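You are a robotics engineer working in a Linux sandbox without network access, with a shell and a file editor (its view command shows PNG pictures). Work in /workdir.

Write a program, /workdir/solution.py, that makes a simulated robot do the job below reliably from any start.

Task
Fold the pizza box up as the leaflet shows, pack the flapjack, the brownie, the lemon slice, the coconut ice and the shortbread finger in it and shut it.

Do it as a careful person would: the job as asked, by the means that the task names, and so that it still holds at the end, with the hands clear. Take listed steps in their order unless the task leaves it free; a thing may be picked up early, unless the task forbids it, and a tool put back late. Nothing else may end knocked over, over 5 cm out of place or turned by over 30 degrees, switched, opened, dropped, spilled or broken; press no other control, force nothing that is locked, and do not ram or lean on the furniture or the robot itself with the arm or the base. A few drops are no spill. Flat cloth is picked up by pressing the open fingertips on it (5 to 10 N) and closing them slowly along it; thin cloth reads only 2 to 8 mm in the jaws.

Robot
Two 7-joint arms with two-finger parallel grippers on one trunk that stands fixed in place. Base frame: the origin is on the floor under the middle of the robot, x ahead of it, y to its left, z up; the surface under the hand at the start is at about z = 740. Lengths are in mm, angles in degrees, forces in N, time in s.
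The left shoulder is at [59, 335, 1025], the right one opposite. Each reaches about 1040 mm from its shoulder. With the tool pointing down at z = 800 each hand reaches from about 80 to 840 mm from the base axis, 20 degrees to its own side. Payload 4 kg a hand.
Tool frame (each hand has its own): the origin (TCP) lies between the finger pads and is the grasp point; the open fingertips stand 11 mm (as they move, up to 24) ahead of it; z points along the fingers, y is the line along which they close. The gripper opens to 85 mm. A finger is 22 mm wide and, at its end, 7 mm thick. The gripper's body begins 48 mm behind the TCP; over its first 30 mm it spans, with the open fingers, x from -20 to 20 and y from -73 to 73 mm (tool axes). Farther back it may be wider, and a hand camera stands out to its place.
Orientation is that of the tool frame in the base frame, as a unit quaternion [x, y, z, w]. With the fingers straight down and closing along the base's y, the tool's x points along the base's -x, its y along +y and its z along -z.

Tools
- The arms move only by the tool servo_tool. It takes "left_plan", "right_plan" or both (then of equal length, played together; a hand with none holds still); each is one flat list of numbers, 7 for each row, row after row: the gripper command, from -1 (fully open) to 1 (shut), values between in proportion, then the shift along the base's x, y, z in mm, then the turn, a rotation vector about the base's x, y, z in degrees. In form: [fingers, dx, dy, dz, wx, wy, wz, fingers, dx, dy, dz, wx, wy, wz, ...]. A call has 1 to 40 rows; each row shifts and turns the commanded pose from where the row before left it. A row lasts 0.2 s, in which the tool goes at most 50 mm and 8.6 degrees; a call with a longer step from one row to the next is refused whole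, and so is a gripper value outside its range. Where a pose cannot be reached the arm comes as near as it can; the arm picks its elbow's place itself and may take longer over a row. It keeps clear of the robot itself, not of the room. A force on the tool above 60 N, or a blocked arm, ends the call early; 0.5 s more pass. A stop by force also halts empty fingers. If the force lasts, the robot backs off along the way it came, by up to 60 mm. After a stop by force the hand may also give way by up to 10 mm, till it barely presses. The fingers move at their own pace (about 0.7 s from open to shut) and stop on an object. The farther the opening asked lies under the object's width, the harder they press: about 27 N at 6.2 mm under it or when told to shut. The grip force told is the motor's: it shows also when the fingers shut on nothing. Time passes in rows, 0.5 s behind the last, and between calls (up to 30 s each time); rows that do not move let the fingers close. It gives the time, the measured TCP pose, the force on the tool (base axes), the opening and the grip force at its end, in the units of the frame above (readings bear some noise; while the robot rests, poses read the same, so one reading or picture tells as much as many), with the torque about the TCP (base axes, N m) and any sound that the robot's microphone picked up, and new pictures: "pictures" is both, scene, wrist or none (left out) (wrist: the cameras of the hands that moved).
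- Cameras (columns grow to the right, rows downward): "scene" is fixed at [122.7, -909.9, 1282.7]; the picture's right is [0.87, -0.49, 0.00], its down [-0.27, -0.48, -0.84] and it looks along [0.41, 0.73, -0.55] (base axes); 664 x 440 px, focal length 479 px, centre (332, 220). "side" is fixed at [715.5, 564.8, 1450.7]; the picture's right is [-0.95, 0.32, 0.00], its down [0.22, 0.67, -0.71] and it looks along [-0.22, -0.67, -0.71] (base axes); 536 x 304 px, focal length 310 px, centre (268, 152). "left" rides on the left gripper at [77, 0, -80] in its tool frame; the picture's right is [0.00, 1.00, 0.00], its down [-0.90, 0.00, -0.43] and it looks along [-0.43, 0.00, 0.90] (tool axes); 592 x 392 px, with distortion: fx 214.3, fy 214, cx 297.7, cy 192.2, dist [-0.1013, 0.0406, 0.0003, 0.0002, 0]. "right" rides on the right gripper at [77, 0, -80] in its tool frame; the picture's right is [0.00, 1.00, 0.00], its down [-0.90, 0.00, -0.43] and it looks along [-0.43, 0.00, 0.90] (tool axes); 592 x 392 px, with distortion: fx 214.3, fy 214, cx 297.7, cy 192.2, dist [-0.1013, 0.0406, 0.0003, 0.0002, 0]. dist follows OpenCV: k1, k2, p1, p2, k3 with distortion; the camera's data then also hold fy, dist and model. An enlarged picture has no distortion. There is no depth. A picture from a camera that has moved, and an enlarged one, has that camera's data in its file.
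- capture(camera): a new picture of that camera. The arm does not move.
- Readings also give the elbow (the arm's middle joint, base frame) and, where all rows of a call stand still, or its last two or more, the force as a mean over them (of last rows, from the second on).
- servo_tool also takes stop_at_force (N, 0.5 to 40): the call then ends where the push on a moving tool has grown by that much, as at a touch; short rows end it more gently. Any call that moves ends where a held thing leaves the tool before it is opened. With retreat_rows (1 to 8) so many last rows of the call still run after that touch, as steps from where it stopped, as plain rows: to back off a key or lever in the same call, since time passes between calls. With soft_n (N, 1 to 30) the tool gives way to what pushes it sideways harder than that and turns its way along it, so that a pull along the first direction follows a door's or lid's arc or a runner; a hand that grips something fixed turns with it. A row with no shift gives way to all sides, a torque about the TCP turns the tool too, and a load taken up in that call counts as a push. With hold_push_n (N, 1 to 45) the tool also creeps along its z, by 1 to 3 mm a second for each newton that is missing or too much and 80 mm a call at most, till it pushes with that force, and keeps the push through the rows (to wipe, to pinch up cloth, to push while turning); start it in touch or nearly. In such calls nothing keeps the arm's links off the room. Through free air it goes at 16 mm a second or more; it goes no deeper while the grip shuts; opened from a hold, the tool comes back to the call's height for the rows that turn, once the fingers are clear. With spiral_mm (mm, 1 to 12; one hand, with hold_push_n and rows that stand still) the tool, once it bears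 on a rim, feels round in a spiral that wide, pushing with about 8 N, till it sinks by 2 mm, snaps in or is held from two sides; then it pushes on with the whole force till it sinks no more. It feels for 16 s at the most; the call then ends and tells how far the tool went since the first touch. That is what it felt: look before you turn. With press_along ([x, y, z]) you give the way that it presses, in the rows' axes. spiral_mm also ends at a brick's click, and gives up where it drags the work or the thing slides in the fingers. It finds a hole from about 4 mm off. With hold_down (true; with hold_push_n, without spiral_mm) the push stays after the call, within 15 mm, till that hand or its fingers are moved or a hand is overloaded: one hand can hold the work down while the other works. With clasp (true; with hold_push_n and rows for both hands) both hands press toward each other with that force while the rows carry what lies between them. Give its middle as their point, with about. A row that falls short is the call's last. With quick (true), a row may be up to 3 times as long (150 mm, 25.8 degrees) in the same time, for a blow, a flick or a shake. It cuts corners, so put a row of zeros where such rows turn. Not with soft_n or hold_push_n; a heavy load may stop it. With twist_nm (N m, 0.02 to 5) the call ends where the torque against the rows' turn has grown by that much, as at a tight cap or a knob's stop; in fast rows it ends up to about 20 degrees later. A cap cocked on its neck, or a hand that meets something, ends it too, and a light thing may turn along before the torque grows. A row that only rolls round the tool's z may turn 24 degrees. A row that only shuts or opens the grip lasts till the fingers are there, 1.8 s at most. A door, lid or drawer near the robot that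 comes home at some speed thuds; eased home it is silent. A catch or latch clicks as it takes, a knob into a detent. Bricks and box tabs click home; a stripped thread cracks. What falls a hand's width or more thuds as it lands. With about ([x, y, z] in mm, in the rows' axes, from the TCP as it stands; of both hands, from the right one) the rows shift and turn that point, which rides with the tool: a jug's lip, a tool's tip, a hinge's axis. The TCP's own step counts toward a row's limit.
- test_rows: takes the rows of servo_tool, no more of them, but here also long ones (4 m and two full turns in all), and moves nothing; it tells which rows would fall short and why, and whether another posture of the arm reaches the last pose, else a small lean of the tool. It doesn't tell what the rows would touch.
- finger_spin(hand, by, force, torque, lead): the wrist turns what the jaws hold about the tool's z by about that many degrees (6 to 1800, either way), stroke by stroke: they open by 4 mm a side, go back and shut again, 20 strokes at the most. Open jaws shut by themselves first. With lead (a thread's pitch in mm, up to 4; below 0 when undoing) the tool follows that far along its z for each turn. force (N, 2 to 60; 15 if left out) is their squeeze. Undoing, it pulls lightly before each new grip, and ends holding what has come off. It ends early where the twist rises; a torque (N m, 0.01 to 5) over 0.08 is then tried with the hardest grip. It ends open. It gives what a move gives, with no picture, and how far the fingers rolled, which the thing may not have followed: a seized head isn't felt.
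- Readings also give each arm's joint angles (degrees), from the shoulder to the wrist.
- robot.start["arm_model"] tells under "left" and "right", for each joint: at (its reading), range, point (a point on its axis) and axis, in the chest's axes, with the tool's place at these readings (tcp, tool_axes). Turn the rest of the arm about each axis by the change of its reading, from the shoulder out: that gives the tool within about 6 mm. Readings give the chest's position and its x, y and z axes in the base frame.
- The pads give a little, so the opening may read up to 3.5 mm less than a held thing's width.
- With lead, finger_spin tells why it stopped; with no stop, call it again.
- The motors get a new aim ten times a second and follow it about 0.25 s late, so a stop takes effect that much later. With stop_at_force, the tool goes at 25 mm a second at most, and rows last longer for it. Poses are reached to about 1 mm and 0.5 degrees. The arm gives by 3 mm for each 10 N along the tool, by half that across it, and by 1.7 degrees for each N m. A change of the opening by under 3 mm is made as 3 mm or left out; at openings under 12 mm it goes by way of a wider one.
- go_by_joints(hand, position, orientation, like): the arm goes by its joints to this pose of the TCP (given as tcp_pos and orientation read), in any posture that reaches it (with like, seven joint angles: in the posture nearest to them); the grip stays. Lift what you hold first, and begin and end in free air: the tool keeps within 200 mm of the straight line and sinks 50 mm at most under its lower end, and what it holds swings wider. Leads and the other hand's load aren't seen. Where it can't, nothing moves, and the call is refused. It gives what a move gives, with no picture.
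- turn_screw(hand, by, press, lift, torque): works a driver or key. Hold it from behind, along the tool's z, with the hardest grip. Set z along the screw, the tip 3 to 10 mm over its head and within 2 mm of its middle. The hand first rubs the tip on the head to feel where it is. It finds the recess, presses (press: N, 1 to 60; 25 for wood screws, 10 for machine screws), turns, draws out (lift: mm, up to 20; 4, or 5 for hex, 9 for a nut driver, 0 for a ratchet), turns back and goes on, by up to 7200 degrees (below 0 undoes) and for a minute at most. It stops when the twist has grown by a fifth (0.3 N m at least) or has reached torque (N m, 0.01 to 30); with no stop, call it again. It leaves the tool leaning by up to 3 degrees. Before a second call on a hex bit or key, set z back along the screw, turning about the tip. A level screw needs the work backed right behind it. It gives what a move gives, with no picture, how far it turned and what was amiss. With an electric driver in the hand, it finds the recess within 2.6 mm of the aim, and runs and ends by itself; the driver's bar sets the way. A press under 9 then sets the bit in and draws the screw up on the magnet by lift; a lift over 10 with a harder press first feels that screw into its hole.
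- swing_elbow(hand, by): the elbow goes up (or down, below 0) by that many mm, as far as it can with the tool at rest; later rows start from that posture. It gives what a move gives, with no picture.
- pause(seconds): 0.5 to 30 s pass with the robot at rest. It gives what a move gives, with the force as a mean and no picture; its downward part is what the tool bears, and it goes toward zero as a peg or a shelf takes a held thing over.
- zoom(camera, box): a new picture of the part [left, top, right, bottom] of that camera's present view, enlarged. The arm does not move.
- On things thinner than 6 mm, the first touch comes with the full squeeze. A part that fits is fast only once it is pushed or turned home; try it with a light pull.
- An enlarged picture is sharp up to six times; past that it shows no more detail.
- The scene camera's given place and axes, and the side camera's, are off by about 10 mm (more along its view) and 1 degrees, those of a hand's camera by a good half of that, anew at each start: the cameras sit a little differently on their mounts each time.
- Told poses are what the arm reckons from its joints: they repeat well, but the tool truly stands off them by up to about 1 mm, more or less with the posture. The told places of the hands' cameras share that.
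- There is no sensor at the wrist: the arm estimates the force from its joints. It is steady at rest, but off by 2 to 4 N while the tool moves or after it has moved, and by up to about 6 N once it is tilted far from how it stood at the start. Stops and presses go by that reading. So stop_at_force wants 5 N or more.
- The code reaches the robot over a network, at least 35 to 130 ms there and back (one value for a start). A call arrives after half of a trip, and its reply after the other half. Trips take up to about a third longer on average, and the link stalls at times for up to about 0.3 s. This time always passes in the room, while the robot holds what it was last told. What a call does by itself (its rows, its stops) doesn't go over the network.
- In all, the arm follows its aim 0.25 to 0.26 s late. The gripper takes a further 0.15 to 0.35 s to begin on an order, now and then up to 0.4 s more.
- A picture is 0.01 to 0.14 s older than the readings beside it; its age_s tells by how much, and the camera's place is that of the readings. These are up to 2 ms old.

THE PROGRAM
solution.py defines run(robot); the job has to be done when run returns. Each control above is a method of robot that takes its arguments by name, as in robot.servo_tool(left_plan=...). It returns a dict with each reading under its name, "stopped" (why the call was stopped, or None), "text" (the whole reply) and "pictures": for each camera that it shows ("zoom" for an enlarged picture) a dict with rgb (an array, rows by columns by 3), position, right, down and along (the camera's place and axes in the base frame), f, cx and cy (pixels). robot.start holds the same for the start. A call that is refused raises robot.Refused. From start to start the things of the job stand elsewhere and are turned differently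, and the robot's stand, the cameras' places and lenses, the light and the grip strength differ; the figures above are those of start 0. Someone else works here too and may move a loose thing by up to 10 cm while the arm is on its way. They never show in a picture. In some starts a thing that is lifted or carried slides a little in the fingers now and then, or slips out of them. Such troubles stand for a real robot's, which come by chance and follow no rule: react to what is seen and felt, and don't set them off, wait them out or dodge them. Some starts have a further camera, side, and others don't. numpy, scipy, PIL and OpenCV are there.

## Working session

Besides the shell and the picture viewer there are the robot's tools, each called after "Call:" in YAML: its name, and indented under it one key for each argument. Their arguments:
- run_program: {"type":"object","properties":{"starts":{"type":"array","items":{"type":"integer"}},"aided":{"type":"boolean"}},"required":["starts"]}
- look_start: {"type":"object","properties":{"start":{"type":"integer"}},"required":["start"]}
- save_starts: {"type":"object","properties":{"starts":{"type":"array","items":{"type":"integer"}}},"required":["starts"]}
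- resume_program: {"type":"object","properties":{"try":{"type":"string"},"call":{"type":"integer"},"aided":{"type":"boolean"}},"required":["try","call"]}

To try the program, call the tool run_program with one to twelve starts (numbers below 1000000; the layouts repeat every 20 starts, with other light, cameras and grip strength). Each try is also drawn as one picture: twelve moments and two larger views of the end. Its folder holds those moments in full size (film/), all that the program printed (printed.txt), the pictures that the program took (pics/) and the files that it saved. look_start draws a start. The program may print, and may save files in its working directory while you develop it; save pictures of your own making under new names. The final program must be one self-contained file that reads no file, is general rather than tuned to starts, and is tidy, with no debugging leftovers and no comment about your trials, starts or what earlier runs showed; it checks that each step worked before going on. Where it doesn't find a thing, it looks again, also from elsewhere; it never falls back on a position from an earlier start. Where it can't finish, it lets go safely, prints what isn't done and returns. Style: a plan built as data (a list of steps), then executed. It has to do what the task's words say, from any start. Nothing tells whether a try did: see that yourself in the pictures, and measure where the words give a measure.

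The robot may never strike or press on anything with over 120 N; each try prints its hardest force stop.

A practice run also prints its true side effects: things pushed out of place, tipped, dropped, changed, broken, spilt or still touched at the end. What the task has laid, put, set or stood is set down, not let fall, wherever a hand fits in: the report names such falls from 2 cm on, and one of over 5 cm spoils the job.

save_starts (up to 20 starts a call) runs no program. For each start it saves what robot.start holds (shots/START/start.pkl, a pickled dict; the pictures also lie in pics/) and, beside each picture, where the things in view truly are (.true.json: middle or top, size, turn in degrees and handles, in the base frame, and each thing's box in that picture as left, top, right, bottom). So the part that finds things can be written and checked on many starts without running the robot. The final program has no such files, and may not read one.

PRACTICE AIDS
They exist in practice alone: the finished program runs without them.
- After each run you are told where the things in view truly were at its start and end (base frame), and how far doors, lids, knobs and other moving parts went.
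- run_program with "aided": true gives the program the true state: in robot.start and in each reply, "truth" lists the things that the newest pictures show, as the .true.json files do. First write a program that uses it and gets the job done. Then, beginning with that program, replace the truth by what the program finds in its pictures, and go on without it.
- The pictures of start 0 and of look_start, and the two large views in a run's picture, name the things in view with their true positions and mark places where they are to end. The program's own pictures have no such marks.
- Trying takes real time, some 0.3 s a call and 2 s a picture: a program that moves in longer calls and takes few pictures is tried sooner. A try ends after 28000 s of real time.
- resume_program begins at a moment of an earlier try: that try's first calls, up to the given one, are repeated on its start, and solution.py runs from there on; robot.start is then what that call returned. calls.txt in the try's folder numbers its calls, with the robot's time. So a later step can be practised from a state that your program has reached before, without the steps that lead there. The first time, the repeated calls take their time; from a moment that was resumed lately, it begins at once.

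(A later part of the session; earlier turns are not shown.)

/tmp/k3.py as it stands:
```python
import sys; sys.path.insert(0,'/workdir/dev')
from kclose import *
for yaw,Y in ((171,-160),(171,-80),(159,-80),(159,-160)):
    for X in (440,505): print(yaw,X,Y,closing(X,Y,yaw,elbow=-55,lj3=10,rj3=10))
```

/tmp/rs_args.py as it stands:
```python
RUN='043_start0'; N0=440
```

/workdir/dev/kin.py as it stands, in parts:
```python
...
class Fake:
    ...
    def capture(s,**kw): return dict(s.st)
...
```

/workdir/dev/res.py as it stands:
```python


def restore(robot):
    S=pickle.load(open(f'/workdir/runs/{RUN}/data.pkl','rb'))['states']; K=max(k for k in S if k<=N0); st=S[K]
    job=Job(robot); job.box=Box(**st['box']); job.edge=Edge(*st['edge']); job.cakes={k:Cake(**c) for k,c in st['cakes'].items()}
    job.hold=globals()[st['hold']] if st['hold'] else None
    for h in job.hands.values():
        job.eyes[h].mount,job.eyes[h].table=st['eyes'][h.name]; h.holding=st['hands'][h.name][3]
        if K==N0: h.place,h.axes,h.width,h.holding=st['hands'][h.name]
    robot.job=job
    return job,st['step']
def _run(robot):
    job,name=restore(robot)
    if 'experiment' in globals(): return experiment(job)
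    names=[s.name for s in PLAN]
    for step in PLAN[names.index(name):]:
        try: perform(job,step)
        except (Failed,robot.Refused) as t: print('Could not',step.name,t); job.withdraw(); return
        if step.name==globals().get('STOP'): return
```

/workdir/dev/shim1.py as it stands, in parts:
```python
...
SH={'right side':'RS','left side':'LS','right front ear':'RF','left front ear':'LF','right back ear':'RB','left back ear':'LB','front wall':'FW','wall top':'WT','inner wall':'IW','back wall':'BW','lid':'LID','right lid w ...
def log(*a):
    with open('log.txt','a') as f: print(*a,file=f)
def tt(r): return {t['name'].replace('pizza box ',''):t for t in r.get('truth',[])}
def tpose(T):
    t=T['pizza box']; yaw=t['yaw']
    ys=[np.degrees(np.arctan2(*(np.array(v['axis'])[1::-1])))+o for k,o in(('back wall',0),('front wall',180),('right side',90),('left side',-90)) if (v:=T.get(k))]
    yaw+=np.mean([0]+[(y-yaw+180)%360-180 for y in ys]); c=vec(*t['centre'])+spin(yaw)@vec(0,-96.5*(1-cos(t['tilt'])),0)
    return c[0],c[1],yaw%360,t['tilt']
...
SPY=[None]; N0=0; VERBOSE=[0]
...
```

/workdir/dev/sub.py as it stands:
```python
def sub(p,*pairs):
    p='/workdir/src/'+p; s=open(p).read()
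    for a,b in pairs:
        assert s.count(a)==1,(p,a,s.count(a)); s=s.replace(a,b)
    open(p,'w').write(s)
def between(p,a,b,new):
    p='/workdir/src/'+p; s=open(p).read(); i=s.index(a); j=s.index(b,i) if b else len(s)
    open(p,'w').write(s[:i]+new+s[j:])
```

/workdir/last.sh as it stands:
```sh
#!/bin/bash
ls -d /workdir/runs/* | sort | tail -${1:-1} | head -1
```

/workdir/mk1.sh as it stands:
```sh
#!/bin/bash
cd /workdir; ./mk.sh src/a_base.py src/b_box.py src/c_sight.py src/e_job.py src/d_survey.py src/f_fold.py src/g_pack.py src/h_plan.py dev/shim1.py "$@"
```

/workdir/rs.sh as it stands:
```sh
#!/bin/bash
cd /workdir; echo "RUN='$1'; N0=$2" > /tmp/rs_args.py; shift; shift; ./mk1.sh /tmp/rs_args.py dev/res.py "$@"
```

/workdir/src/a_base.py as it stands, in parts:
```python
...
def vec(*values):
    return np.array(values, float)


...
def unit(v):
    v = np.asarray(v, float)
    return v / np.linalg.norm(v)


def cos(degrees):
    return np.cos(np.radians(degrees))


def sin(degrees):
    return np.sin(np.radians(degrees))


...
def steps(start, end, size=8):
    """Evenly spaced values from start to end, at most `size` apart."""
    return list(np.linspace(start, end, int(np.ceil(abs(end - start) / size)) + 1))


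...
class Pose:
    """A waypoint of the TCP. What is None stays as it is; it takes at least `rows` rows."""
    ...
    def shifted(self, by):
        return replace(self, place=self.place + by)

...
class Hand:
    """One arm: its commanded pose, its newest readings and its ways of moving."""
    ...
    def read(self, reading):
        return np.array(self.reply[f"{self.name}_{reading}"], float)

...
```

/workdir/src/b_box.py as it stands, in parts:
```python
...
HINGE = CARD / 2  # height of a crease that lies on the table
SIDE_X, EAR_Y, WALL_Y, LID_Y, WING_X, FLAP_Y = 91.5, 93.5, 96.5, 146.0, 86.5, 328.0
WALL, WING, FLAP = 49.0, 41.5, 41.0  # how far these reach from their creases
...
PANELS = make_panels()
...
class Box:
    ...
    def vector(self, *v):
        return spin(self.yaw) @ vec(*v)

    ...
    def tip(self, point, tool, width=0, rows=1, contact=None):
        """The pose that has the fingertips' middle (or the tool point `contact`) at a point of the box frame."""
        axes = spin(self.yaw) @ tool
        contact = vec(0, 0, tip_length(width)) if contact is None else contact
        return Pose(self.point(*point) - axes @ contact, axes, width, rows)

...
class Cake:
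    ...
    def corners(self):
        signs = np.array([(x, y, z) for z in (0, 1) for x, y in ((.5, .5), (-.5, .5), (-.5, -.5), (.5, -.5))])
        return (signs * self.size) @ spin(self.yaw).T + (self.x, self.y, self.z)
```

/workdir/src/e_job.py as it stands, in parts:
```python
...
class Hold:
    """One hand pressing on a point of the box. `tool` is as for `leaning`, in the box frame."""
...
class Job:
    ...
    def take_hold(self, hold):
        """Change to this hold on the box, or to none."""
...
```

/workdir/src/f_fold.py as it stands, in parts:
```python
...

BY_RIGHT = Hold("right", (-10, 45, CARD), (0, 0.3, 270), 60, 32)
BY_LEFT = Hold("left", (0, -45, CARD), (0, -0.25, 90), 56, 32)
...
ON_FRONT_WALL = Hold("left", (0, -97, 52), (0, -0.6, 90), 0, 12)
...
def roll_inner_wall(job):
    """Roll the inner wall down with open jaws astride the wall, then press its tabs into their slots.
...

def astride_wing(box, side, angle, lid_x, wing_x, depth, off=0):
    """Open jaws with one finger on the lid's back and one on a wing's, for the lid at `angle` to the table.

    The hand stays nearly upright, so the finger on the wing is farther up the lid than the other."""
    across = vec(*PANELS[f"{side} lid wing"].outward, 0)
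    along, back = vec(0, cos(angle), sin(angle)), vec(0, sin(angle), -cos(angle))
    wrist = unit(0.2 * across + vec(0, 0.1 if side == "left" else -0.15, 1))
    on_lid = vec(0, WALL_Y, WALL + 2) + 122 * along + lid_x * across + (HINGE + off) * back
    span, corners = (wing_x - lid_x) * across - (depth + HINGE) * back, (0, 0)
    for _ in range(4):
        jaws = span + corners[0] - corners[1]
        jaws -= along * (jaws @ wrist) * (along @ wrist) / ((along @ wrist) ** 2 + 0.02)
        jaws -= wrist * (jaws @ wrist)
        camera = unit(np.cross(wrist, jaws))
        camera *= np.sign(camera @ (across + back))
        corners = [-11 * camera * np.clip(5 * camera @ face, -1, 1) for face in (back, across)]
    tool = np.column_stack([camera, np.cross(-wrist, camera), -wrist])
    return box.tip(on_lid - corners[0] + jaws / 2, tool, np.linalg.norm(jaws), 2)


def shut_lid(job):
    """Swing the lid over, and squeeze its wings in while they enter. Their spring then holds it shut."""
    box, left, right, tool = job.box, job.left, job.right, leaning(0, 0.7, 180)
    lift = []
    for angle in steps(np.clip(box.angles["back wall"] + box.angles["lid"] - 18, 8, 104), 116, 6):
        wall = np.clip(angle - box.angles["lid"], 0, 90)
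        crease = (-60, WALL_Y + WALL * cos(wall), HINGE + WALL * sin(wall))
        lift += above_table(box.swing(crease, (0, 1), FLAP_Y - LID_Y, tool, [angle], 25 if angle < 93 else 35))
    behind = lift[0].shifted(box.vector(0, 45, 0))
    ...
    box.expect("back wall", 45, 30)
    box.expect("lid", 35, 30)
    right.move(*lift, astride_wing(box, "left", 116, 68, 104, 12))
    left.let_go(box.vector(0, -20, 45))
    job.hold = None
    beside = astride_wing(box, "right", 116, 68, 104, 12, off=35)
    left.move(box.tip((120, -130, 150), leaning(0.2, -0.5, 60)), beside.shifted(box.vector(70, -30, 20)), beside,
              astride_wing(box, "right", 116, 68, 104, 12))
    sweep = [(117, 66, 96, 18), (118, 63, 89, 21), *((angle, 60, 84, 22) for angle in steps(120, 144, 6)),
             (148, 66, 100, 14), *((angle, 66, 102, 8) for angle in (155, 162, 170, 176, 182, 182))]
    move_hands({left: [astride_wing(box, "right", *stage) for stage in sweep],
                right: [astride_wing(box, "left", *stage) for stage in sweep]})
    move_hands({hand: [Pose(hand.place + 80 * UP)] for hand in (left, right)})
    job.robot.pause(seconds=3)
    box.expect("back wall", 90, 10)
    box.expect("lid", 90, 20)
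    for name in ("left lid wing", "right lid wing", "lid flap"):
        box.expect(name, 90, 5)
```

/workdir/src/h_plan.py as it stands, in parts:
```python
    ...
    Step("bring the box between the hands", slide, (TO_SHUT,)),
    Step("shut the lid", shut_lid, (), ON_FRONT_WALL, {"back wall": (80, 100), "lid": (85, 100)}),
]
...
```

Call:
resume_program:
  try: "043_start0"
  call: 440
  aided: true

```text
start 0: the program ran to its end; ended at 879 s after 32 calls; force stops 0; side effects: wj flapjack broken; picture: runs/053_start0/film.png
truly, at the start (base frame, mm): pizza box middle [543.0, -259.0, 741.0], turned 143.0 degrees; flapjack middle [649.0, 249.0, 749.0], turned 63.0 degrees; pizza box inside top [542.0, -260.0, 743.0], turned 143.0 degrees; brownie middle [488.0, 184.0, 750.0], turned 104.0 degrees; lemon slice middle [507.0, 18.0, 750.0], turned -170.0 degrees; coconut ice middle [630.0, 157.0, 750.0], turned -179.0 degrees; shortbread finger middle [676.0, 99.0, 748.0], turned 16.0 degrees; pizza box right side middle [450.0, -190.0, 741.0], turned to 0.0 degrees (shut 90.0, open 0.0); pizza box back wall middle [471.0, -356.0, 741.0], turned to -0.0 degrees (shut 90.0, open 0.0); pizza box right back ear middle [379.0, -287.0, 741.0], turned to 0.0 degrees (shut 90.0, open 0.0); pizza box front wall middle [615.0, -162.0, 741.0], turned to -0.0 degrees (shut 90.0, open 0.0); pizza box right front ear middle [523.0, -92.0, 741.0], turned to -0.0 degrees (shut 90.0, open 0.0); pizza box left side middle [636.0, -328.0, 741.0], turned to -0.0 degrees (shut 90.0, open 0.0); pizza box wall top middle [632.0, -140.0, 741.0], turned to -0.0 degrees (shut 90.0, open 0.0); pizza box left back ear middle [564.0, -424.0, 741.0], turned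 to 0.0 degrees (shut 90.0, open 0.0); pizza box inner wall middle [648.0, -118.0, 741.0], turned to 0.0 degrees (shut 90.0, open 0.0)
truly, at the end (base frame, mm): pizza box middle [520.0, -95.0, 741.0], turned 178.0 degrees; flapjack middle [556.0, -139.0, 752.0], turned 88.0 degrees; pizza box inside top [520.0, -96.0, 743.0], turned 178.0 degrees; brownie middle [483.0, -151.0, 753.0], turned 89.0 degrees; lemon slice middle [556.0, -63.0, 753.0], turned 90.0 degrees; coconut ice middle [482.0, -43.0, 753.0], turned 180.0 degrees; shortbread finger middle [483.0, -92.0, 751.0], turned 0.0 degrees; pizza box wall top middle [522.0, -1.0, 790.0], turned to 80.9 degrees (shut 90.0, open 0.0); pizza box inner wall middle [522.0, -5.0, 767.0], turned to 98.1 degrees (shut 90.0, open 0.0); pizza box front wall middle [523.0, 2.0, 766.0], turned to 89.5 degrees (shut 90.0, open 0.0); pizza box lid flap middle [522.0, -13.0, 765.0], turned to 102.4 degrees (shut 90.0, open 0.0); pizza box lid middle [520.0, -99.0, 787.0], turned to 91.1 degrees (shut 90.0, open 0.0); pizza box right back ear middle [453.0, -183.0, 766.0], turned to 97.2 degrees (shut 90.0, open 0.0); pizza box back wall middle [517.0, -191.0, 766.0], turned to 90.7 degrees (shut 90.0, open 0.0); pizza box right lid wing middle [432.0, -94.0, 768.0], turned to 87.8 degrees (shut 90.0, open 0.0); pizza box right side middle [428.0, -92.0, 766.0], turned to 89.6 degrees (shut 90.0, open 0.0)
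truly, parts that move: pizza box right side turns from 90 (shut) to 0 (open) degrees: 0 at the start, 0 to 89.6 on the way, 89.6 at the end; pizza box back wall turns from 90 (shut) to 0 (open) degrees: -0 at the start, -0 to 90.8 on the way, 90.7 at the end; pizza box right back ear turns from 90 (shut) to 0 (open) degrees: 0 at the start, 0 to 97.2 on the way, 97.2 at the end; pizza box front wall turns from 90 (shut) to 0 (open) degrees: -0 at the start, -0 to 89.9 on the way, 89.5 at the end; pizza box right front ear turns from 90 (shut) to 0 (open) degrees: -0 at the start, -0 to -0 on the way, -0 at the end; pizza box left side turns from 90 (shut) to 0 (open) degrees: -0 at the start, -0 to 89.5 on the way, 89.5 at the end; pizza box wall top turns from 90 (shut) to 0 (open) degrees: -0 at the start, -0 to 80.9 on the way, 80.9 at the end; pizza box left back ear turns from 90 (shut) to 0 (open) degrees: 0 at the start, 0 to 96.3 on the way, 96.3 at the end
```

```bash
cd /workdir; cat $(./last.sh)/log.txt | cut -c1-200 | head -40
```

```text
bring the box between the hands @440
shut the lid @452
   [472] box 520,-94/178.5 d=[28. 26. 13.] q=431/1.00  BW=91(91) LID=86(91) FL=76(102)
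end 472 878.8 real 102
```

```bash
cd /workdir; cat > dev/trace.py <<'E'
# split every move of the traced step into single waypoints and log the truth after each
def tlog(tag=''):
    r=SPY[0].r.capture(camera='scene'); SPY[0].n+=1; T=tt(r)
    if TRACE_SIDE: r2=SPY[0].r.capture(camera='side'); SPY[0].n+=1; T.update(tt(r2))
    log(f'   [{SPY[0].n}] {tag}',vec(*tpose(T)) if 'pizza box' in T else '',*[f"{SH[k]}={T[k]['now']:.0f}" for k in TRACE if k in T],*[r.get(h+'_ft_force') for h in('left','right')])
_mh2=move_hands; TRACING=[False]; TRACE_SIDE=False
def move_hands(paths,**kw):
    if not TRACING[0] or kw or not TRACE_IF(paths): return _mh2(paths,**kw)
    for i in range(len(next(iter(paths.values())))):
        r=_mh2({h:[p[i]] for h,p in paths.items()}); tlog(f"{''.join(h.name[0] for h in paths)}{i}")
    return r
E
cat > /tmp/ex.py <<'E'
exec(open('/workdir/dev/trace.py').read())
TRACE=['back wall','lid','left lid wing','right lid wing','lid flap']; TRACE_SIDE=False
TRACE_IF=lambda p:len(p)==2
_aw=astride_wing
def experiment(job):
    job.take_hold(ON_FRONT_WALL); tlog('hold'); TRACING[0]=True
    _m=Hand.move
    def mv(h,*p,**k):
        r=_m(h,*p,**k); tlog(h.name); return r
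    Hand.move=mv
    shut_lid(job)
E
./rs.sh 053_start0 452 /tmp/ex.py
```

```text
(no output)
```

Call:
resume_program:
  try: "053_start0"
  call: 452
  aided: true

```text
start 0: the program ran to its end; ended at 886 s after 49 calls; force stops 0; side effects: wj flapjack broken; picture: runs/054_start0/film.png
truly, at the start (base frame, mm): pizza box middle [543.0, -259.0, 741.0], turned 143.0 degrees; flapjack middle [649.0, 249.0, 749.0], turned 63.0 degrees; pizza box inside top [542.0, -260.0, 743.0], turned 143.0 degrees; brownie middle [488.0, 184.0, 750.0], turned 104.0 degrees; lemon slice middle [507.0, 18.0, 750.0], turned -170.0 degrees; coconut ice middle [630.0, 157.0, 750.0], turned -179.0 degrees; shortbread finger middle [676.0, 99.0, 748.0], turned 16.0 degrees; pizza box right side middle [450.0, -190.0, 741.0], turned to 0.0 degrees (shut 90.0, open 0.0); pizza box back wall middle [471.0, -356.0, 741.0], turned to -0.0 degrees (shut 90.0, open 0.0); pizza box right back ear middle [379.0, -287.0, 741.0], turned to 0.0 degrees (shut 90.0, open 0.0); pizza box front wall middle [615.0, -162.0, 741.0], turned to -0.0 degrees (shut 90.0, open 0.0); pizza box right front ear middle [523.0, -92.0, 741.0], turned to -0.0 degrees (shut 90.0, open 0.0); pizza box left side middle [636.0, -328.0, 741.0], turned to -0.0 degrees (shut 90.0, open 0.0); pizza box wall top middle [632.0, -140.0, 741.0], turned to -0.0 degrees (shut 90.0, open 0.0); pizza box left back ear middle [564.0, -424.0, 741.0], turned to 0.0 degrees (shut 90.0, open 0.0); pizza box inner wall middle [648.0, -118.0, 741.0], turned to 0.0 degrees (shut 90.0, open 0.0)
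truly, at the end (base frame, mm): pizza box middle [515.0, -97.0, 741.0], turned 176.0 degrees; flapjack middle [549.0, -142.0, 752.0], turned 86.0 degrees; pizza box inside top [515.0, -99.0, 743.0], turned 176.0 degrees; brownie middle [476.0, -152.0, 753.0], turned 87.0 degrees; lemon slice middle [552.0, -67.0, 753.0], turned 88.0 degrees; coconut ice middle [480.0, -44.0, 753.0], turned 177.0 degrees; shortbread finger middle [478.0, -93.0, 751.0], turned -2.0 degrees; pizza box left lid wing middle [602.0, -104.0, 769.0], turned to 87.7 degrees (shut 90.0, open 0.0); pizza box right lid wing middle [427.0, -93.0, 769.0], turned to 87.7 degrees (shut 90.0, open 0.0); pizza box lid middle [515.0, -101.0, 787.0], turned to 90.5 degrees (shut 90.0, open 0.0); pizza box right side middle [423.0, -91.0, 766.0], turned to 89.4 degrees (shut 90.0, open 0.0); pizza box left side middle [606.0, -103.0, 766.0], turned to 89.4 degrees (shut 90.0, open 0.0); pizza box left back ear middle [574.0, -191.0, 766.0], turned to 95.9 degrees (shut 90.0, open 0.0); pizza box wall top middle [521.0, -4.0, 790.0], turned to 80.9 degrees (shut 90.0, open 0.0); pizza box left front ear middle [583.0, -8.0, 766.0], turned to 89.6 degrees (shut 90.0, open 0.0); pizza box back wall middle [509.0, -193.0, 766.0], turned to 90.7 degrees (shut 90.0, open 0.0)
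truly, parts that move: pizza box right side turns from 90 (shut) to 0 (open) degrees: 0 at the start, 0 to 89.4 on the way, 89.4 at the end; pizza box back wall turns from 90 (shut) to 0 (open) degrees: -0 at the start, -0 to 90.8 on the way, 90.7 at the end; pizza box right back ear turns from 90 (shut) to 0 (open) degrees: 0 at the start, 0 to 97.2 on the way, 97.2 at the end; pizza box front wall turns from 90 (shut) to 0 (open) degrees: -0 at the start, -0 to 90 on the way, 89.5 at the end; pizza box right front ear turns from 90 (shut) to 0 (open) degrees: -0 at the start, -0 to -0 on the way, -0 at the end; pizza box left side turns from 90 (shut) to 0 (open) degrees: -0 at the start, -0 to 89.4 on the way, 89.4 at the end; pizza box wall top turns from 90 (shut) to 0 (open) degrees: -0 at the start, -0 to 80.9 on the way, 80.9 at the end; pizza box left back ear turns from 90 (shut) to 0 (open) degrees: 0 at the start, 0 to 96 on the way, 95.9 at the end
```

```bash
cd /workdir; cat $(./last.sh)/log.txt | cut -c1-200 | head -40
```

```text
   [459] hold [ 492.  -120.   165.7    0. ] LID=-2 RW=52 FL=103 None None
   [461] right [ 492.  -120.   165.7    0. ] FL=103 None None
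   [464] right [ 492.  -120.   165.7    0. ] LID=-2 LW=56 FL=103 None None
   [466] right [ 492.  -120.   165.7    0. ] LID=24 LW=56 FL=103 None None
   [468] left [ 492.  -120.   165.7    0. ] LID=24 LW=56 FL=103 None None
   [470] left [ 492.  -120.   166.1    0. ] BW=91 LID=24 LW=56 RW=52 FL=103 None None
   [472] lr0 [ 494.  -115.   166.1    0. ] BW=91 LID=25 LW=62 RW=58 FL=103 None None
   [474] lr1 [ 495.  -112.   166.7    0. ] BW=91 LID=24 LW=80 RW=76 FL=103 None None
   [476] lr2 [ 495.  -109.   166.7    0. ] BW=91 LID=26 LW=90 RW=89 FL=103 None None
   [478] lr3 [ 496.  -106.   166.7    0. ] BW=91 LID=30 LW=92 RW=91 FL=103 None None
   [480] lr4 [ 496.  -104.   167.3    0. ] BW=91 LID=36 LW=93 RW=91 FL=103 None None
   [482] lr5 [ 497.  -100.   167.5    0. ] BW=91 LID=41 LW=93 RW=90 FL=103 None None
   [484] lr6 [499.  -96.  167.9   0. ] LID=47 LW=92 RW=90 FL=103 None None
   [486] lr7 [497.  -97.  166.8   0. ] LID=49 LW=85 RW=85 FL=103 None None
   [488] lr8 [497.  -97.  166.8   0. ] LID=58 LW=86 RW=86 FL=103 None None
   [490] lr9 [497.  -97.  166.8   0. ] LID=66 LW=87 RW=87 FL=103 None None
   [492] lr10 [497.  -97.  166.8   0. ] LID=76 LW=87 RW=87 FL=103 None None
   [494] lr11 [497.  -97.  167.1   0. ] LID=84 LW=87 RW=87 FL=102 None None
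   [496] lr12 [515.  -97.  176.4   0. ] BW=91 LID=90 LW=88 RW=88 None None
   [498] lr13 [515.  -97.  176.4   0. ] BW=91 LID=90 LW=88 RW=88 None None
   [500] lr0 [515.  -97.  176.4   0. ] BW=91 LID=90 LW=88 RW=88 None None
end 501 885.8 real 110
```

```bash
cd /workdir; python3 - <<'E'
import sys; sys.path.insert(0,'dev')
from sub import *
sub('f_fold.py',('''    on_lid = vec(0, WALL_Y, WALL + 2) + 122 * along + lid_x * across + (HINGE + off) * back
''',''),('''    return box.tip(on_lid - corners[0] + jaws / 2, tool, np.linalg.norm(jaws), 2)
''','''    on_lid = on_the_lid(angle) + lid_x * across + (HINGE + off) * back - (jaws + corners[1] - corners[0]) @ along * along
    return box.tip(on_lid - corners[0] + jaws / 2, tool, np.linalg.norm(jaws), 2)
'''),('def astride_wing(','''def on_the_lid(angle):
    """The point of the lid's middle line beside which its wings are squeezed."""
    return vec(0, WALL_Y, WALL + 2) + 142 * vec(0, cos(angle), sin(angle))


def astride_wing('''))
between('f_fold.py','    sweep = [(117','    move_hands({hand: [Pose(hand.place + 80','''    sweep = [(116, 66, 96, 18), (116, 63, 89, 21), *((angle, 60, 84, 22) for angle in steps(117, 145, 6)),
             (148, 66, 100, 14), (155, 66, 102, 8)]
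    paths = {hand: [astride_wing(box, side, *stage) for stage in sweep] for hand, side in ((left, "right"), (right, "left"))}
    for path in paths.values():
        path += [path[-1].shifted(box.vector(*on_the_lid(angle) - on_the_lid(155))) for angle in (163, 170, 176, 181, 181)]
    move_hands(paths)
''')
E
./rs.sh 053_start0 452 /tmp/ex.py
```

```text
(no output)
```

Call:
resume_program:
  try: "053_start0"
  call: 452
  aided: true

```text
start 0: the program ran to its end; ended at 881 s after 51 calls; force stops 0; side effects: wj flapjack broken; picture: runs/055_start0/film.png
truly, at the start (base frame, mm): pizza box middle [543.0, -259.0, 741.0], turned 143.0 degrees; flapjack middle [649.0, 249.0, 749.0], turned 63.0 degrees; pizza box inside top [542.0, -260.0, 743.0], turned 143.0 degrees; brownie middle [488.0, 184.0, 750.0], turned 104.0 degrees; lemon slice middle [507.0, 18.0, 750.0], turned -170.0 degrees; coconut ice middle [630.0, 157.0, 750.0], turned -179.0 degrees; shortbread finger middle [676.0, 99.0, 748.0], turned 16.0 degrees; pizza box right side middle [450.0, -190.0, 741.0], turned to 0.0 degrees (shut 90.0, open 0.0); pizza box back wall middle [471.0, -356.0, 741.0], turned to -0.0 degrees (shut 90.0, open 0.0); pizza box right back ear middle [379.0, -287.0, 741.0], turned to 0.0 degrees (shut 90.0, open 0.0); pizza box front wall middle [615.0, -162.0, 741.0], turned to -0.0 degrees (shut 90.0, open 0.0); pizza box right front ear middle [523.0, -92.0, 741.0], turned to -0.0 degrees (shut 90.0, open 0.0); pizza box left side middle [636.0, -328.0, 741.0], turned to -0.0 degrees (shut 90.0, open 0.0); pizza box wall top middle [632.0, -140.0, 741.0], turned to -0.0 degrees (shut 90.0, open 0.0); pizza box left back ear middle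 [564.0, -424.0, 741.0], turned to 0.0 degrees (shut 90.0, open 0.0); pizza box inner wall middle [648.0, -118.0, 741.0], turned to 0.0 degrees (shut 90.0, open 0.0)
truly, at the end (base frame, mm): pizza box middle [497.0, -112.0, 741.0], turned 167.0 degrees; flapjack middle [523.0, -163.0, 752.0], turned 77.0 degrees; pizza box inside top [497.0, -114.0, 743.0], turned 167.0 degrees; brownie middle [449.0, -159.0, 753.0], turned 77.0 degrees; lemon slice middle [540.0, -89.0, 753.0], turned 77.0 degrees; coconut ice middle [473.0, -53.0, 753.0], turned 167.0 degrees; shortbread finger middle [461.0, -103.0, 751.0], turned -13.0 degrees; pizza box left lid wing middle [582.0, -134.0, 768.0], turned to 87.7 degrees (shut 90.0, open 0.0); pizza box left side middle [586.0, -133.0, 766.0], turned to 89.4 degrees (shut 90.0, open 0.0); pizza box right lid wing middle [411.0, -94.0, 768.0], turned to 87.7 degrees (shut 90.0, open 0.0); pizza box right side middle [408.0, -91.0, 766.0], turned to 89.5 degrees (shut 90.0, open 0.0); pizza box lid middle [496.0, -116.0, 787.0], turned to 90.7 degrees (shut 90.0, open 0.0); pizza box wall top middle [518.0, -21.0, 790.0], turned to 80.9 degrees (shut 90.0, open 0.0); pizza box inner wall middle [517.0, -25.0, 767.0], turned to 98.1 degrees (shut 90.0, open 0.0); pizza box left back ear middle [539.0, -215.0, 766.0], turned to 95.8 degrees (shut 90.0, open 0.0); pizza box front wall middle [519.0, -18.0, 766.0], turned to 89.5 degrees (shut 90.0, open 0.0)
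truly, parts that move: pizza box right side turns from 90 (shut) to 0 (open) degrees: 0 at the start, 0 to 89.5 on the way, 89.5 at the end; pizza box back wall turns from 90 (shut) to 0 (open) degrees: -0 at the start, -0 to 90.7 on the way, 90.7 at the end; pizza box right back ear turns from 90 (shut) to 0 (open) degrees: 0 at the start, 0 to 97.2 on the way, 97.2 at the end; pizza box front wall turns from 90 (shut) to 0 (open) degrees: -0 at the start, -0 to 89.9 on the way, 89.5 at the end; pizza box right front ear turns from 90 (shut) to 0 (open) degrees: -0 at the start, -0 to -0 on the way, -0 at the end; pizza box left side turns from 90 (shut) to 0 (open) degrees: -0 at the start, -0 to 89.4 on the way, 89.4 at the end; pizza box wall top turns from 90 (shut) to 0 (open) degrees: -0 at the start, -0 to 80.9 on the way, 80.9 at the end; pizza box left back ear turns from 90 (shut) to 0 (open) degrees: 0 at the start, 0 to 95.9 on the way, 95.8 at the end
```

```bash
cd /workdir; cat $(./last.sh)/log.txt | cut -c1-200 | tail -18
```

```text
   [470] left [ 492.  -120.   166.1    0. ] BW=91 LID=25 LW=56 RW=52 FL=103 None None
   [472] lr0 [ 493.  -119.   165.7    0. ] BW=91 LID=26 LW=58 RW=57 FL=103 None None
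   [474] lr1 [ 493.  -119.   165.7    0. ] BW=91 LID=27 LW=75 RW=72 FL=103 None None
   [476] lr2 [ 493.  -119.   165.7    0. ] BW=91 LID=28 LW=87 RW=84 FL=103 None None
   [478] lr3 [ 493.  -119.   165.7    0. ] BW=91 LID=33 LW=89 RW=86 FL=103 None None
   [480] lr4 [ 493.  -119.   165.7    0. ] LID=38 LW=90 RW=86 FL=103 None None
   [482] lr5 [ 494.  -119.   165.7    0. ] LID=44 LW=91 RW=86 FL=103 None None
   [484] lr6 [ 493. -120.  165.    0.] LID=50 LW=91 RW=86 FL=103 None None
   [486] lr7 [ 494.  -120.   165.4    0. ] LID=55 LW=90 RW=86 FL=103 None None
   [488] lr8 [ 495.  -117.   166.1    0. ] LID=56 LW=87 RW=86 FL=103 None None
   [490] lr9 [ 497.  -112.   166.8    0. ] LID=62 LW=87 RW=87 FL=103 None None
   [492] lr10 [ 497.  -112.   166.8    0. ] LID=70 LW=87 RW=87 FL=103 None None
   [494] lr11 [ 497.  -112.   166.8    0. ] LID=78 LW=87 RW=87 FL=103 None None
   [496] lr12 [ 497.  -112.   166.8    0. ] LID=85 LW=87 RW=87 FL=102 None None
   [498] lr13 [ 497.  -112.   166.8    0. ] LID=91 LW=88 RW=88 FL=102 None None
   [500] lr14 [ 497.  -112.   166.8    0. ] LID=91 LW=88 RW=88 FL=102 None None
   [502] lr0 [ 497.  -112.   166.8    0. ] LID=91 LW=88 RW=88 FL=102 None None
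end 503 880.7 real 94
```

```bash
cd /workdir; python3 - <<'E'
import sys; sys.path.insert(0,'dev')
from sub import *
between('f_fold.py','def on_the_lid(','def shut_lid','''def astride_wing(box, side, angle, lid_x, wing_x, depth, off=0):
    """Open jaws with one finger on the lid's back and one on a wing's, for the lid at `angle` to the table.

    The hand stays nearly upright, so the finger on the wing is farther up the lid than the other.
    From WINGS_IN on, that finger stands off and the hand only follows the lid."""
    def lid_axes(angle):
        return vec(0, cos(angle), sin(angle)), vec(0, sin(angle), -cos(angle))

    across, (along, back) = vec(*PANELS[f"{side} lid wing"].outward, 0), lid_axes(min(angle, WINGS_IN))
    wrist = unit(0.2 * across + vec(0, 0.1 if side == "left" else -0.15, 1))
    corners = 0, 0
    for _ in range(4):
        jaws = (wing_x - lid_x) * across - (depth + HINGE) * back + corners[0] - corners[1]
        skew = -(jaws @ wrist) / (along @ wrist)
        jaws += skew * along
        camera = unit(np.cross(wrist, jaws))
        camera *= np.sign(camera @ (across + back))
        corners = [-11 * camera * np.clip(5 * camera @ face, -1, 1) for face in (back, across)]
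    jaws += 28 * unit(jaws) * (angle > WINGS_IN)
    along, back = lid_axes(angle)
    on_lid = vec(0, WALL_Y, WALL + 2) + (142 - skew) * along + lid_x * across + (HINGE + off) * back
    tool = np.column_stack([camera, np.cross(-wrist, camera), -wrist])
    return box.tip(on_lid - corners[0] + jaws / 2, tool, np.linalg.norm(jaws), 2)


''')
between('f_fold.py','    sweep = [(116','    move_hands({hand: [Pose(hand.place + 80','''    angles = *steps(117, WINGS_IN, 6), 146, 148, 155, 162, 169, 176, 181, 181
    sweep = [(116, 66, 96, 18), (116, 63, 88, 21), *((angle, 60, 82, 22) for angle in angles)]
    move_hands({left: [astride_wing(box, "right", *stage) for stage in sweep],
                right: [astride_wing(box, "left", *stage) for stage in sweep]})
''')
sub('f_fold.py',('BY_RIGHT = Hold(','WINGS_IN = 145  # the lid\'s angle to the table from which the sides hold its wings\n\nBY_RIGHT = Hold('))
E
python3 /tmp/k3.py; ./rs.sh 053_start0 452 /tmp/ex.py
```

```text
171 440 -160 gap 195 l: e1 j4 20 j6 52 j7 67 r: e1 j4 38 j6 20 j7 79
171 505 -160 gap 188 l: e1 j4 29 j6 46 j7 66 r: e1 j4 49 j6 18 j7 80
171 440 -80 gap 196 l: e0 j4 14 j6 53 j7 42 r: e1 j4 35 j6 26 j7 74
171 505 -80 gap 196 l: e0 j4 24 j6 47 j7 48 r: e1 j4 46 j6 26 j7 75
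159 440 -80 gap 196 l: e1 j4 22 j6 46 j7 31 r: e0 j4 21 j6 31 j7 68
159 505 -80 gap 196 l: e0 j4 32 j6 39 j7 36 r: e1 j4 30 j6 33 j7 69
159 440 -160 gap 196 l: e0 j4 28 j6 45 j7 48 r: e1 j4 29 j6 25 j7 73
159 505 -160 gap 196 l: e0 j4 38 j6 37 j7 48 r: e0 j4 38 j6 27 j7 74
```

Call:
resume_program:
  try: "053_start0"
  call: 452
  aided: true

```text
start 0: the program ran to its end; ended at 883 s after 53 calls; force stops 0; side effects: wj flapjack broken; picture: runs/056_start0/film.png
truly, at the start (base frame, mm): pizza box middle [543.0, -259.0, 741.0], turned 143.0 degrees; flapjack middle [649.0, 249.0, 749.0], turned 63.0 degrees; pizza box inside top [542.0, -260.0, 743.0], turned 143.0 degrees; brownie middle [488.0, 184.0, 750.0], turned 104.0 degrees; lemon slice middle [507.0, 18.0, 750.0], turned -170.0 degrees; coconut ice middle [630.0, 157.0, 750.0], turned -179.0 degrees; shortbread finger middle [676.0, 99.0, 748.0], turned 16.0 degrees; pizza box right side middle [450.0, -190.0, 741.0], turned to 0.0 degrees (shut 90.0, open 0.0); pizza box back wall middle [471.0, -356.0, 741.0], turned to -0.0 degrees (shut 90.0, open 0.0); pizza box right back ear middle [379.0, -287.0, 741.0], turned to 0.0 degrees (shut 90.0, open 0.0); pizza box front wall middle [615.0, -162.0, 741.0], turned to -0.0 degrees (shut 90.0, open 0.0); pizza box right front ear middle [523.0, -92.0, 741.0], turned to -0.0 degrees (shut 90.0, open 0.0); pizza box left side middle [636.0, -328.0, 741.0], turned to -0.0 degrees (shut 90.0, open 0.0); pizza box wall top middle [632.0, -140.0, 741.0], turned to -0.0 degrees (shut 90.0, open 0.0); pizza box left back ear middle [564.0, -424.0, 741.0], turned to 0.0 degrees (shut 90.0, open 0.0); pizza box inner wall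 middle [648.0, -118.0, 741.0], turned to 0.0 degrees (shut 90.0, open 0.0)
truly, at the end (base frame, mm): pizza box middle [495.0, -114.0, 741.0], turned 166.0 degrees; flapjack middle [521.0, -165.0, 752.0], turned 76.0 degrees; pizza box inside top [495.0, -116.0, 743.0], turned 166.0 degrees; brownie middle [447.0, -160.0, 753.0], turned 77.0 degrees; lemon slice middle [538.0, -91.0, 753.0], turned 77.0 degrees; coconut ice middle [472.0, -55.0, 753.0], turned 166.0 degrees; shortbread finger middle [460.0, -104.0, 751.0], turned -13.0 degrees; pizza box left lid wing middle [580.0, -136.0, 769.0], turned to 87.7 degrees (shut 90.0, open 0.0); pizza box right lid wing middle [410.0, -94.0, 769.0], turned to 87.7 degrees (shut 90.0, open 0.0); pizza box right side middle [406.0, -92.0, 766.0], turned to 89.3 degrees (shut 90.0, open 0.0); pizza box left side middle [584.0, -136.0, 766.0], turned to 89.3 degrees (shut 90.0, open 0.0); pizza box lid middle [494.0, -118.0, 788.0], turned to 90.0 degrees (shut 90.0, open 0.0); pizza box wall top middle [518.0, -23.0, 790.0], turned to 80.9 degrees (shut 90.0, open 0.0); pizza box inner wall middle [517.0, -27.0, 767.0], turned to 98.2 degrees (shut 90.0, open 0.0); pizza box front wall middle [518.0, -20.0, 766.0], turned to 89.5 degrees (shut 90.0, open 0.0); pizza box left back ear middle [536.0, -217.0, 766.0], turned to 95.7 degrees (shut 90.0, open 0.0)
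truly, parts that move: pizza box right side turns from 90 (shut) to 0 (open) degrees: 0 at the start, 0 to 89.3 on the way, 89.3 at the end; pizza box back wall turns from 90 (shut) to 0 (open) degrees: -0 at the start, -0 to 90.7 on the way, 90.7 at the end; pizza box right back ear turns from 90 (shut) to 0 (open) degrees: 0 at the start, 0 to 97.2 on the way, 97.2 at the end; pizza box front wall turns from 90 (shut) to 0 (open) degrees: -0 at the start, -0 to 89.9 on the way, 89.5 at the end; pizza box right front ear turns from 90 (shut) to 0 (open) degrees: -0 at the start, -0 to -0 on the way, -0 at the end; pizza box left side turns from 90 (shut) to 0 (open) degrees: -0 at the start, -0 to 89.3 on the way, 89.3 at the end; pizza box wall top turns from 90 (shut) to 0 (open) degrees: -0 at the start, -0 to 80.9 on the way, 80.9 at the end; pizza box left back ear turns from 90 (shut) to 0 (open) degrees: 0 at the start, 0 to 95.7 on the way, 95.7 at the end
```

```bash
cd /workdir; cat $(./last.sh)/log.txt | cut -c1-200 | tail -19
```

```text
   [470] left [ 492.  -120.   165.7    0. ] BW=91 LID=24 LW=56 RW=52 FL=103 None None
   [472] lr0 [ 493.  -118.   165.7    0. ] BW=91 LID=25 LW=61 RW=57 FL=103 None None
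   [474] lr1 [ 494.  -117.   165.7    0. ] BW=90 LID=25 LW=84 RW=78 FL=103 None None
   [476] lr2 [ 494.  -117.   165.7    0. ] BW=91 LID=26 LW=99 RW=92 FL=103 None None
   [478] lr3 [ 494.  -117.   165.7    0. ] BW=91 LID=32 LW=100 RW=93 FL=103 None None
   [480] lr4 [ 493.  -118.   165.4    0. ] LID=38 LW=100 RW=95 FL=103 None None
   [482] lr5 [ 493. -118.  165.    0.] LID=44 LW=99 RW=93 FL=103 None None
   [484] lr6 [ 493.  -119.   165.7    0. ] LID=49 LW=97 RW=93 FL=103 None None
   [486] lr7 [ 493. -119.  165.    0.] LID=54 LW=97 RW=93 FL=103 None None
   [488] lr8 [ 495.  -114.   166.1    0. ] LID=55 LW=87 RW=86 FL=103 None None
   [490] lr9 [ 495.  -114.   166.1    0. ] LID=55 LW=87 RW=86 FL=103 None None
   [492] lr10 [ 495.  -114.   166.1    0. ] LID=61 LW=87 RW=87 FL=103 None None
   [494] lr11 [ 495.  -114.   166.1    0. ] LID=69 LW=87 RW=87 FL=103 None None
   [496] lr12 [ 495.  -114.   166.1    0. ] LID=77 LW=87 RW=87 FL=103 None None
   [498] lr13 [ 495.  -114.   166.1    0. ] LID=85 LW=87 RW=87 FL=102 None None
   [500] lr14 [ 495.  -114.   166.1    0. ] LID=90 LW=88 RW=88 FL=102 None None
   [502] lr15 [ 495.  -114.   166.1    0. ] LID=90 LW=88 RW=88 FL=102 None None
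   [504] lr0 [ 495.  -114.   166.1    0. ] LID=90 LW=88 RW=88 FL=102 None None
end 505 882.6 real 98
```

```bash
cd /workdir
python3 - <<'E'
import sys; sys.path.insert(0,'dev')
from sub import *
sub('f_fold.py',('(angle, 60, 82, 22)','(angle, 60, 83, 22)'),('146, 148, 155','146, 146, 153'),('162, 169, 176, 181, 181','160, 167, 174, 181.5, 181.5'))
sub('h_plan.py',('"lid": (85, 100)','"lid": (82, 100)'))
s=open('dev/trace.py').read()
s=s.replace("*[r.get(h+'_ft_force') for h in('left','right')])","*([LASTR[0][h+'_ft_force'] for h in TRACE_F]+[LASTR[0][h+'_width'] for h in TRACE_F] if LASTR[0] else []))").replace("r=_mh2({h:[p[i]] for h,p in paths.items()});","r=LASTR[0]=_mh2({h:[p[i]] for h,p in paths.items()});").replace("TRACE_SIDE=False","TRACE_SIDE=False; LASTR=[None]; TRACE_F=['left']").replace("{T[k]['now']:.0f}","{T[k]['now']:.1f}")
open('dev/trace.py','w').write(s)
E
cat > /tmp/ex.py <<'E'
exec(open('/workdir/dev/trace.py').read())
TRACE=['front wall','wall top','inner wall','left side','right side','left front ear','right front ear']
TRACE_IF=lambda p:True
def experiment(job):
    tlog('hold'); log(job.box.x,job.box.y,job.box.yaw); TRACING[0]=True
    roll_inner_wall(job); tlog('end')
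E
./rs.sh 043_start18 218 /tmp/ex.py
```

```text
(no output)
```

Call:
resume_program:
  try: "043_start18"
  call: 218
  aided: true

```text
start 18: the program ran to its end; ended at 457 s after 52 calls; force stops 0; side effects: wj box is still touched; picture: runs/057_start18/film.png
truly, at the start (base frame, mm): pizza box middle [403.0, -225.0, 741.0], turned 178.0 degrees; flapjack middle [342.0, 68.0, 749.0], turned -125.0 degrees; pizza box inside top [403.0, -226.0, 743.0], turned 178.0 degrees; brownie middle [510.0, 254.0, 750.0], turned -6.0 degrees; lemon slice middle [380.0, 163.0, 750.0], turned -110.0 degrees; coconut ice middle [308.0, 254.0, 750.0], turned -76.0 degrees; shortbread finger middle [484.0, 134.0, 748.0], turned 51.0 degrees; pizza box front wall middle [407.0, -104.0, 741.0], turned to -0.0 degrees (shut 90.0, open 0.0); pizza box wall top middle [408.0, -77.0, 741.0], turned to -0.0 degrees (shut 90.0, open 0.0); pizza box left front ear middle [523.0, -107.0, 741.0], turned to -0.0 degrees (shut 90.0, open 0.0); pizza box inner wall middle [410.0, -50.0, 741.0], turned to 0.0 degrees (shut 90.0, open 0.0); pizza box left side middle [518.0, -229.0, 741.0], turned to 0.0 degrees (shut 90.0, open 0.0); pizza box right front ear middle [292.0, -98.0, 741.0], turned to -0.0 degrees (shut 90.0, open 0.0); pizza box right side middle [287.0, -220.0, 741.0], turned to 0.0 degrees (shut 90.0, open 0.0); box leaflet middle [743.0, -140.0, 873.0], turned -96.0 degrees; pizza box back wall middle [398.0, -345.0, 741.0], turned to -0.0 degrees (shut 90.0, open 0.0)
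truly, at the end (base frame, mm): pizza box middle [272.0, -341.0, 741.0], turned -180.0 degrees; flapjack middle [342.0, 68.0, 749.0], turned -125.0 degrees; pizza box inside top [273.0, -343.0, 743.0], turned -180.0 degrees; brownie middle [510.0, 254.0, 750.0], turned -6.0 degrees; lemon slice middle [380.0, 163.0, 750.0], turned -110.0 degrees; coconut ice middle [308.0, 254.0, 750.0], turned -76.0 degrees; shortbread finger middle [484.0, 134.0, 748.0], turned 51.0 degrees; pizza box wall top middle [272.0, -247.0, 790.0], turned to 80.5 degrees (shut 90.0, open 0.0); pizza box left back ear middle [338.0, -438.0, 766.0], turned to 81.7 degrees (shut 90.0, open 0.0); pizza box back wall middle [273.0, -462.0, 742.0], turned to 0.0 degrees (shut 90.0, open 0.0); pizza box inner wall middle [272.0, -251.0, 767.0], turned to 98.6 degrees (shut 90.0, open 0.0); pizza box front wall middle [272.0, -244.0, 766.0], turned to 89.5 degrees (shut 90.0, open 0.0); pizza box right back ear middle [207.0, -438.0, 766.0], turned to 81.6 degrees (shut 90.0, open 0.0); pizza box left side middle [364.0, -341.0, 766.0], turned to 88.9 degrees (shut 90.0, open 0.0); pizza box left front ear middle [335.0, -247.0, 766.0], turned to 89.6 degrees (shut 90.0, open 0.0); pizza box right front ear middle [209.0, -248.0, 766.0], turned to 89.6 degrees (shut 90.0, open 0.0)
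truly, parts that move: pizza box front wall turns from 90 (shut) to 0 (open) degrees: -0 at the start, -0 to 92.6 on the way, 89.5 at the end; pizza box wall top turns from 90 (shut) to 0 (open) degrees: -0 at the start, -0.1 to 94.3 on the way, 80.5 at the end; pizza box left front ear turns from 90 (shut) to 0 (open) degrees: -0 at the start, -27.9 to 147.5 on the way, 89.6 at the end; pizza box inner wall turns from 90 (shut) to 0 (open) degrees: 0 at the start, -0.1 to 106.2 on the way, 98.6 at the end; pizza box left side turns from 90 (shut) to 0 (open) degrees: 0 at the start, 0 to 146.4 on the way, 88.9 at the end; pizza box right front ear turns from 90 (shut) to 0 (open) degrees: -0 at the start, -19.6 to 146.2 on the way, 89.6 at the end; pizza box right side turns from 90 (shut) to 0 (open) degrees: 0 at the start, 0 to 143.1 on the way, 80.9 at the end; pizza box back wall turns from 90 (shut) to 0 (open) degrees: -0 at the start, -0 to 0.5 on the way, 0 at the end
```

```bash
cd /workdir; cat $(./last.sh)/log.txt | cut -c1-200 | grep -v "LF=xx" | tail -32
```

```text
   [235] l0 [ 273. -341.  180.    0.] FW=74.0 WT=30.1 IW=1.7 LS=82.7 LF=86.6 RF=86.1 [-0.2, -0.1, 1.2] 40.3
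   [237] l1 [ 273. -341.  180.    0.] FW=91.3 WT=39.5 IW=4.4 LS=82.6 LF=98.0 RF=96.3 [-1.2, 0.8, -0.1] 40.3
   [238] off left 6/1 [ 26.  62. -47. 116.  -9. -27. -29.] [-1.1 -3.1  9.1]
   [239] l0 [ 273. -341.  180.    0.] FW=91.3 WT=58.7 IW=12.2 LS=83.0 LF=99.0 RF=99.0 [-1.1, -3.1, 9.1] 42.9
   [240] off left 6/1 [ 44.  48. -26. 106. -28.  -3. -30.] [-0.9  2.2 10.7]
   [241] l0 [ 273. -341.  180.    0.] FW=91.0 WT=65.1 IW=28.1 LS=85.3 LF=98.4 RF=98.4 [-0.9, 2.2, 10.7] 40.0
   [242] gap 146 links (6, 6) j3 -5.6 -32.6
   [243] l0 [ 273. -341.  180.    0.] FW=90.7 WT=68.7 IW=47.8 LS=86.8 LF=94.6 RF=94.6 [-1.0, -0.9, 5.5] 35.8
   [244] gap 145 links (6, 6) j3 3.7 -32.6
   [245] l0 [ 273. -341.  180.    0.] FW=88.1 WT=83.3 IW=47.6 LS=88.4 LF=90.5 RF=90.5 [-0.8, -2.6, 4.7] 30.1
   [246] gap 146 links (6, 6) j3 5.4 -32.6
   [247] l0 [ 273. -341.  180.    0.] FW=87.6 WT=86.2 IW=54.6 LS=88.8 LF=89.4 RF=89.4 [-0.4, -4.3, 5.8] 26.2
   [248] gap 139 links (6, 6) j3 12.0 -32.6
   [249] l0 [ 273. -341.  180.    0.] FW=88.1 WT=92.3 IW=52.4 LS=89.4 LF=89.5 RF=89.5 [0.0, -2.8, 4.8] 30.7
   [250] gap 132 links (6, 6) j3 16.5 -32.6
   [251] l0 [ 273. -341.  180.    0.] FW=88.1 WT=93.4 IW=51.1 LS=89.4 LF=89.5 RF=89.5 [-1.2, -3.0, 1.6] 37.1
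   [252] gap 137 links (6, 6) j3 16.7 -32.6
   [253] l0 [ 273. -341.  180.    0.] FW=88.6 WT=94.3 IW=62.3 LS=89.6 LF=89.9 RF=89.9 [1.4, -6.7, 1.0] 27.2
   [254] gap 138 links (6, 6) j3 16.3 -32.6
   [255] l0 [ 272. -341.  180.    0.] FW=88.7 WT=94.0 IW=66.1 LS=89.7 LF=89.5 RF=89.5 [1.4, -11.1, 0.6] 23.7
   [256] gap 142 links (6, 6) j3 17.4 -32.6
   [257] l0 [ 272. -341.  180.    0.] FW=89.6 WT=69.9 IW=106.2 LS=89.6 LF=89.6 RF=89.6 [-1.1, -6.7, -2.5] 12.5
   [258] gap 145 links (6, 6) j3 17.4 -32.6
   [259] l0 [ 272. -341.  180.    0.] FW=89.6 WT=75.7 IW=103.1 LS=89.6 LF=89.6 RF=89.6 [-0.2, -2.5, -1.6] 40.3
   [260] gap 145 links (6, 6) j3 17.4 -32.6
   [261] l1 [ 272. -341.  180.    0.] FW=89.6 WT=76.3 IW=102.6 LS=89.6 LF=89.6 RF=89.6 [-0.1, -2.5, -1.5] 40.3
   [263] l0 [ 272. -341.  180.    0.] FW=89.6 WT=76.6 IW=102.3 LS=89.6 LF=89.6 RF=89.6 [-0.3, -1.7, 0.3] 40.3
   [265] l0 [ 272. -341.  180.    0.] FW=89.6 WT=76.7 IW=102.2 LS=89.6 LF=89.6 RF=89.6 [-0.1, -2.8, -1.0] 0.0
   [267] l1 [ 272. -341.  180.    0.] FW=89.6 WT=76.9 IW=102.0 LS=89.6 LF=89.6 RF=89.6 [0.0, -2.6, -0.3] 0.0
   [268] heard: click, click
   [270] end [ 272. -341.  180.    0.] FW=89.5 WT=80.5 IW=98.6 LS=88.9 LF=89.6 RF=89.6 [0.0, -2.6, -0.3] 0.0
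end 270 457.0 real 72
```

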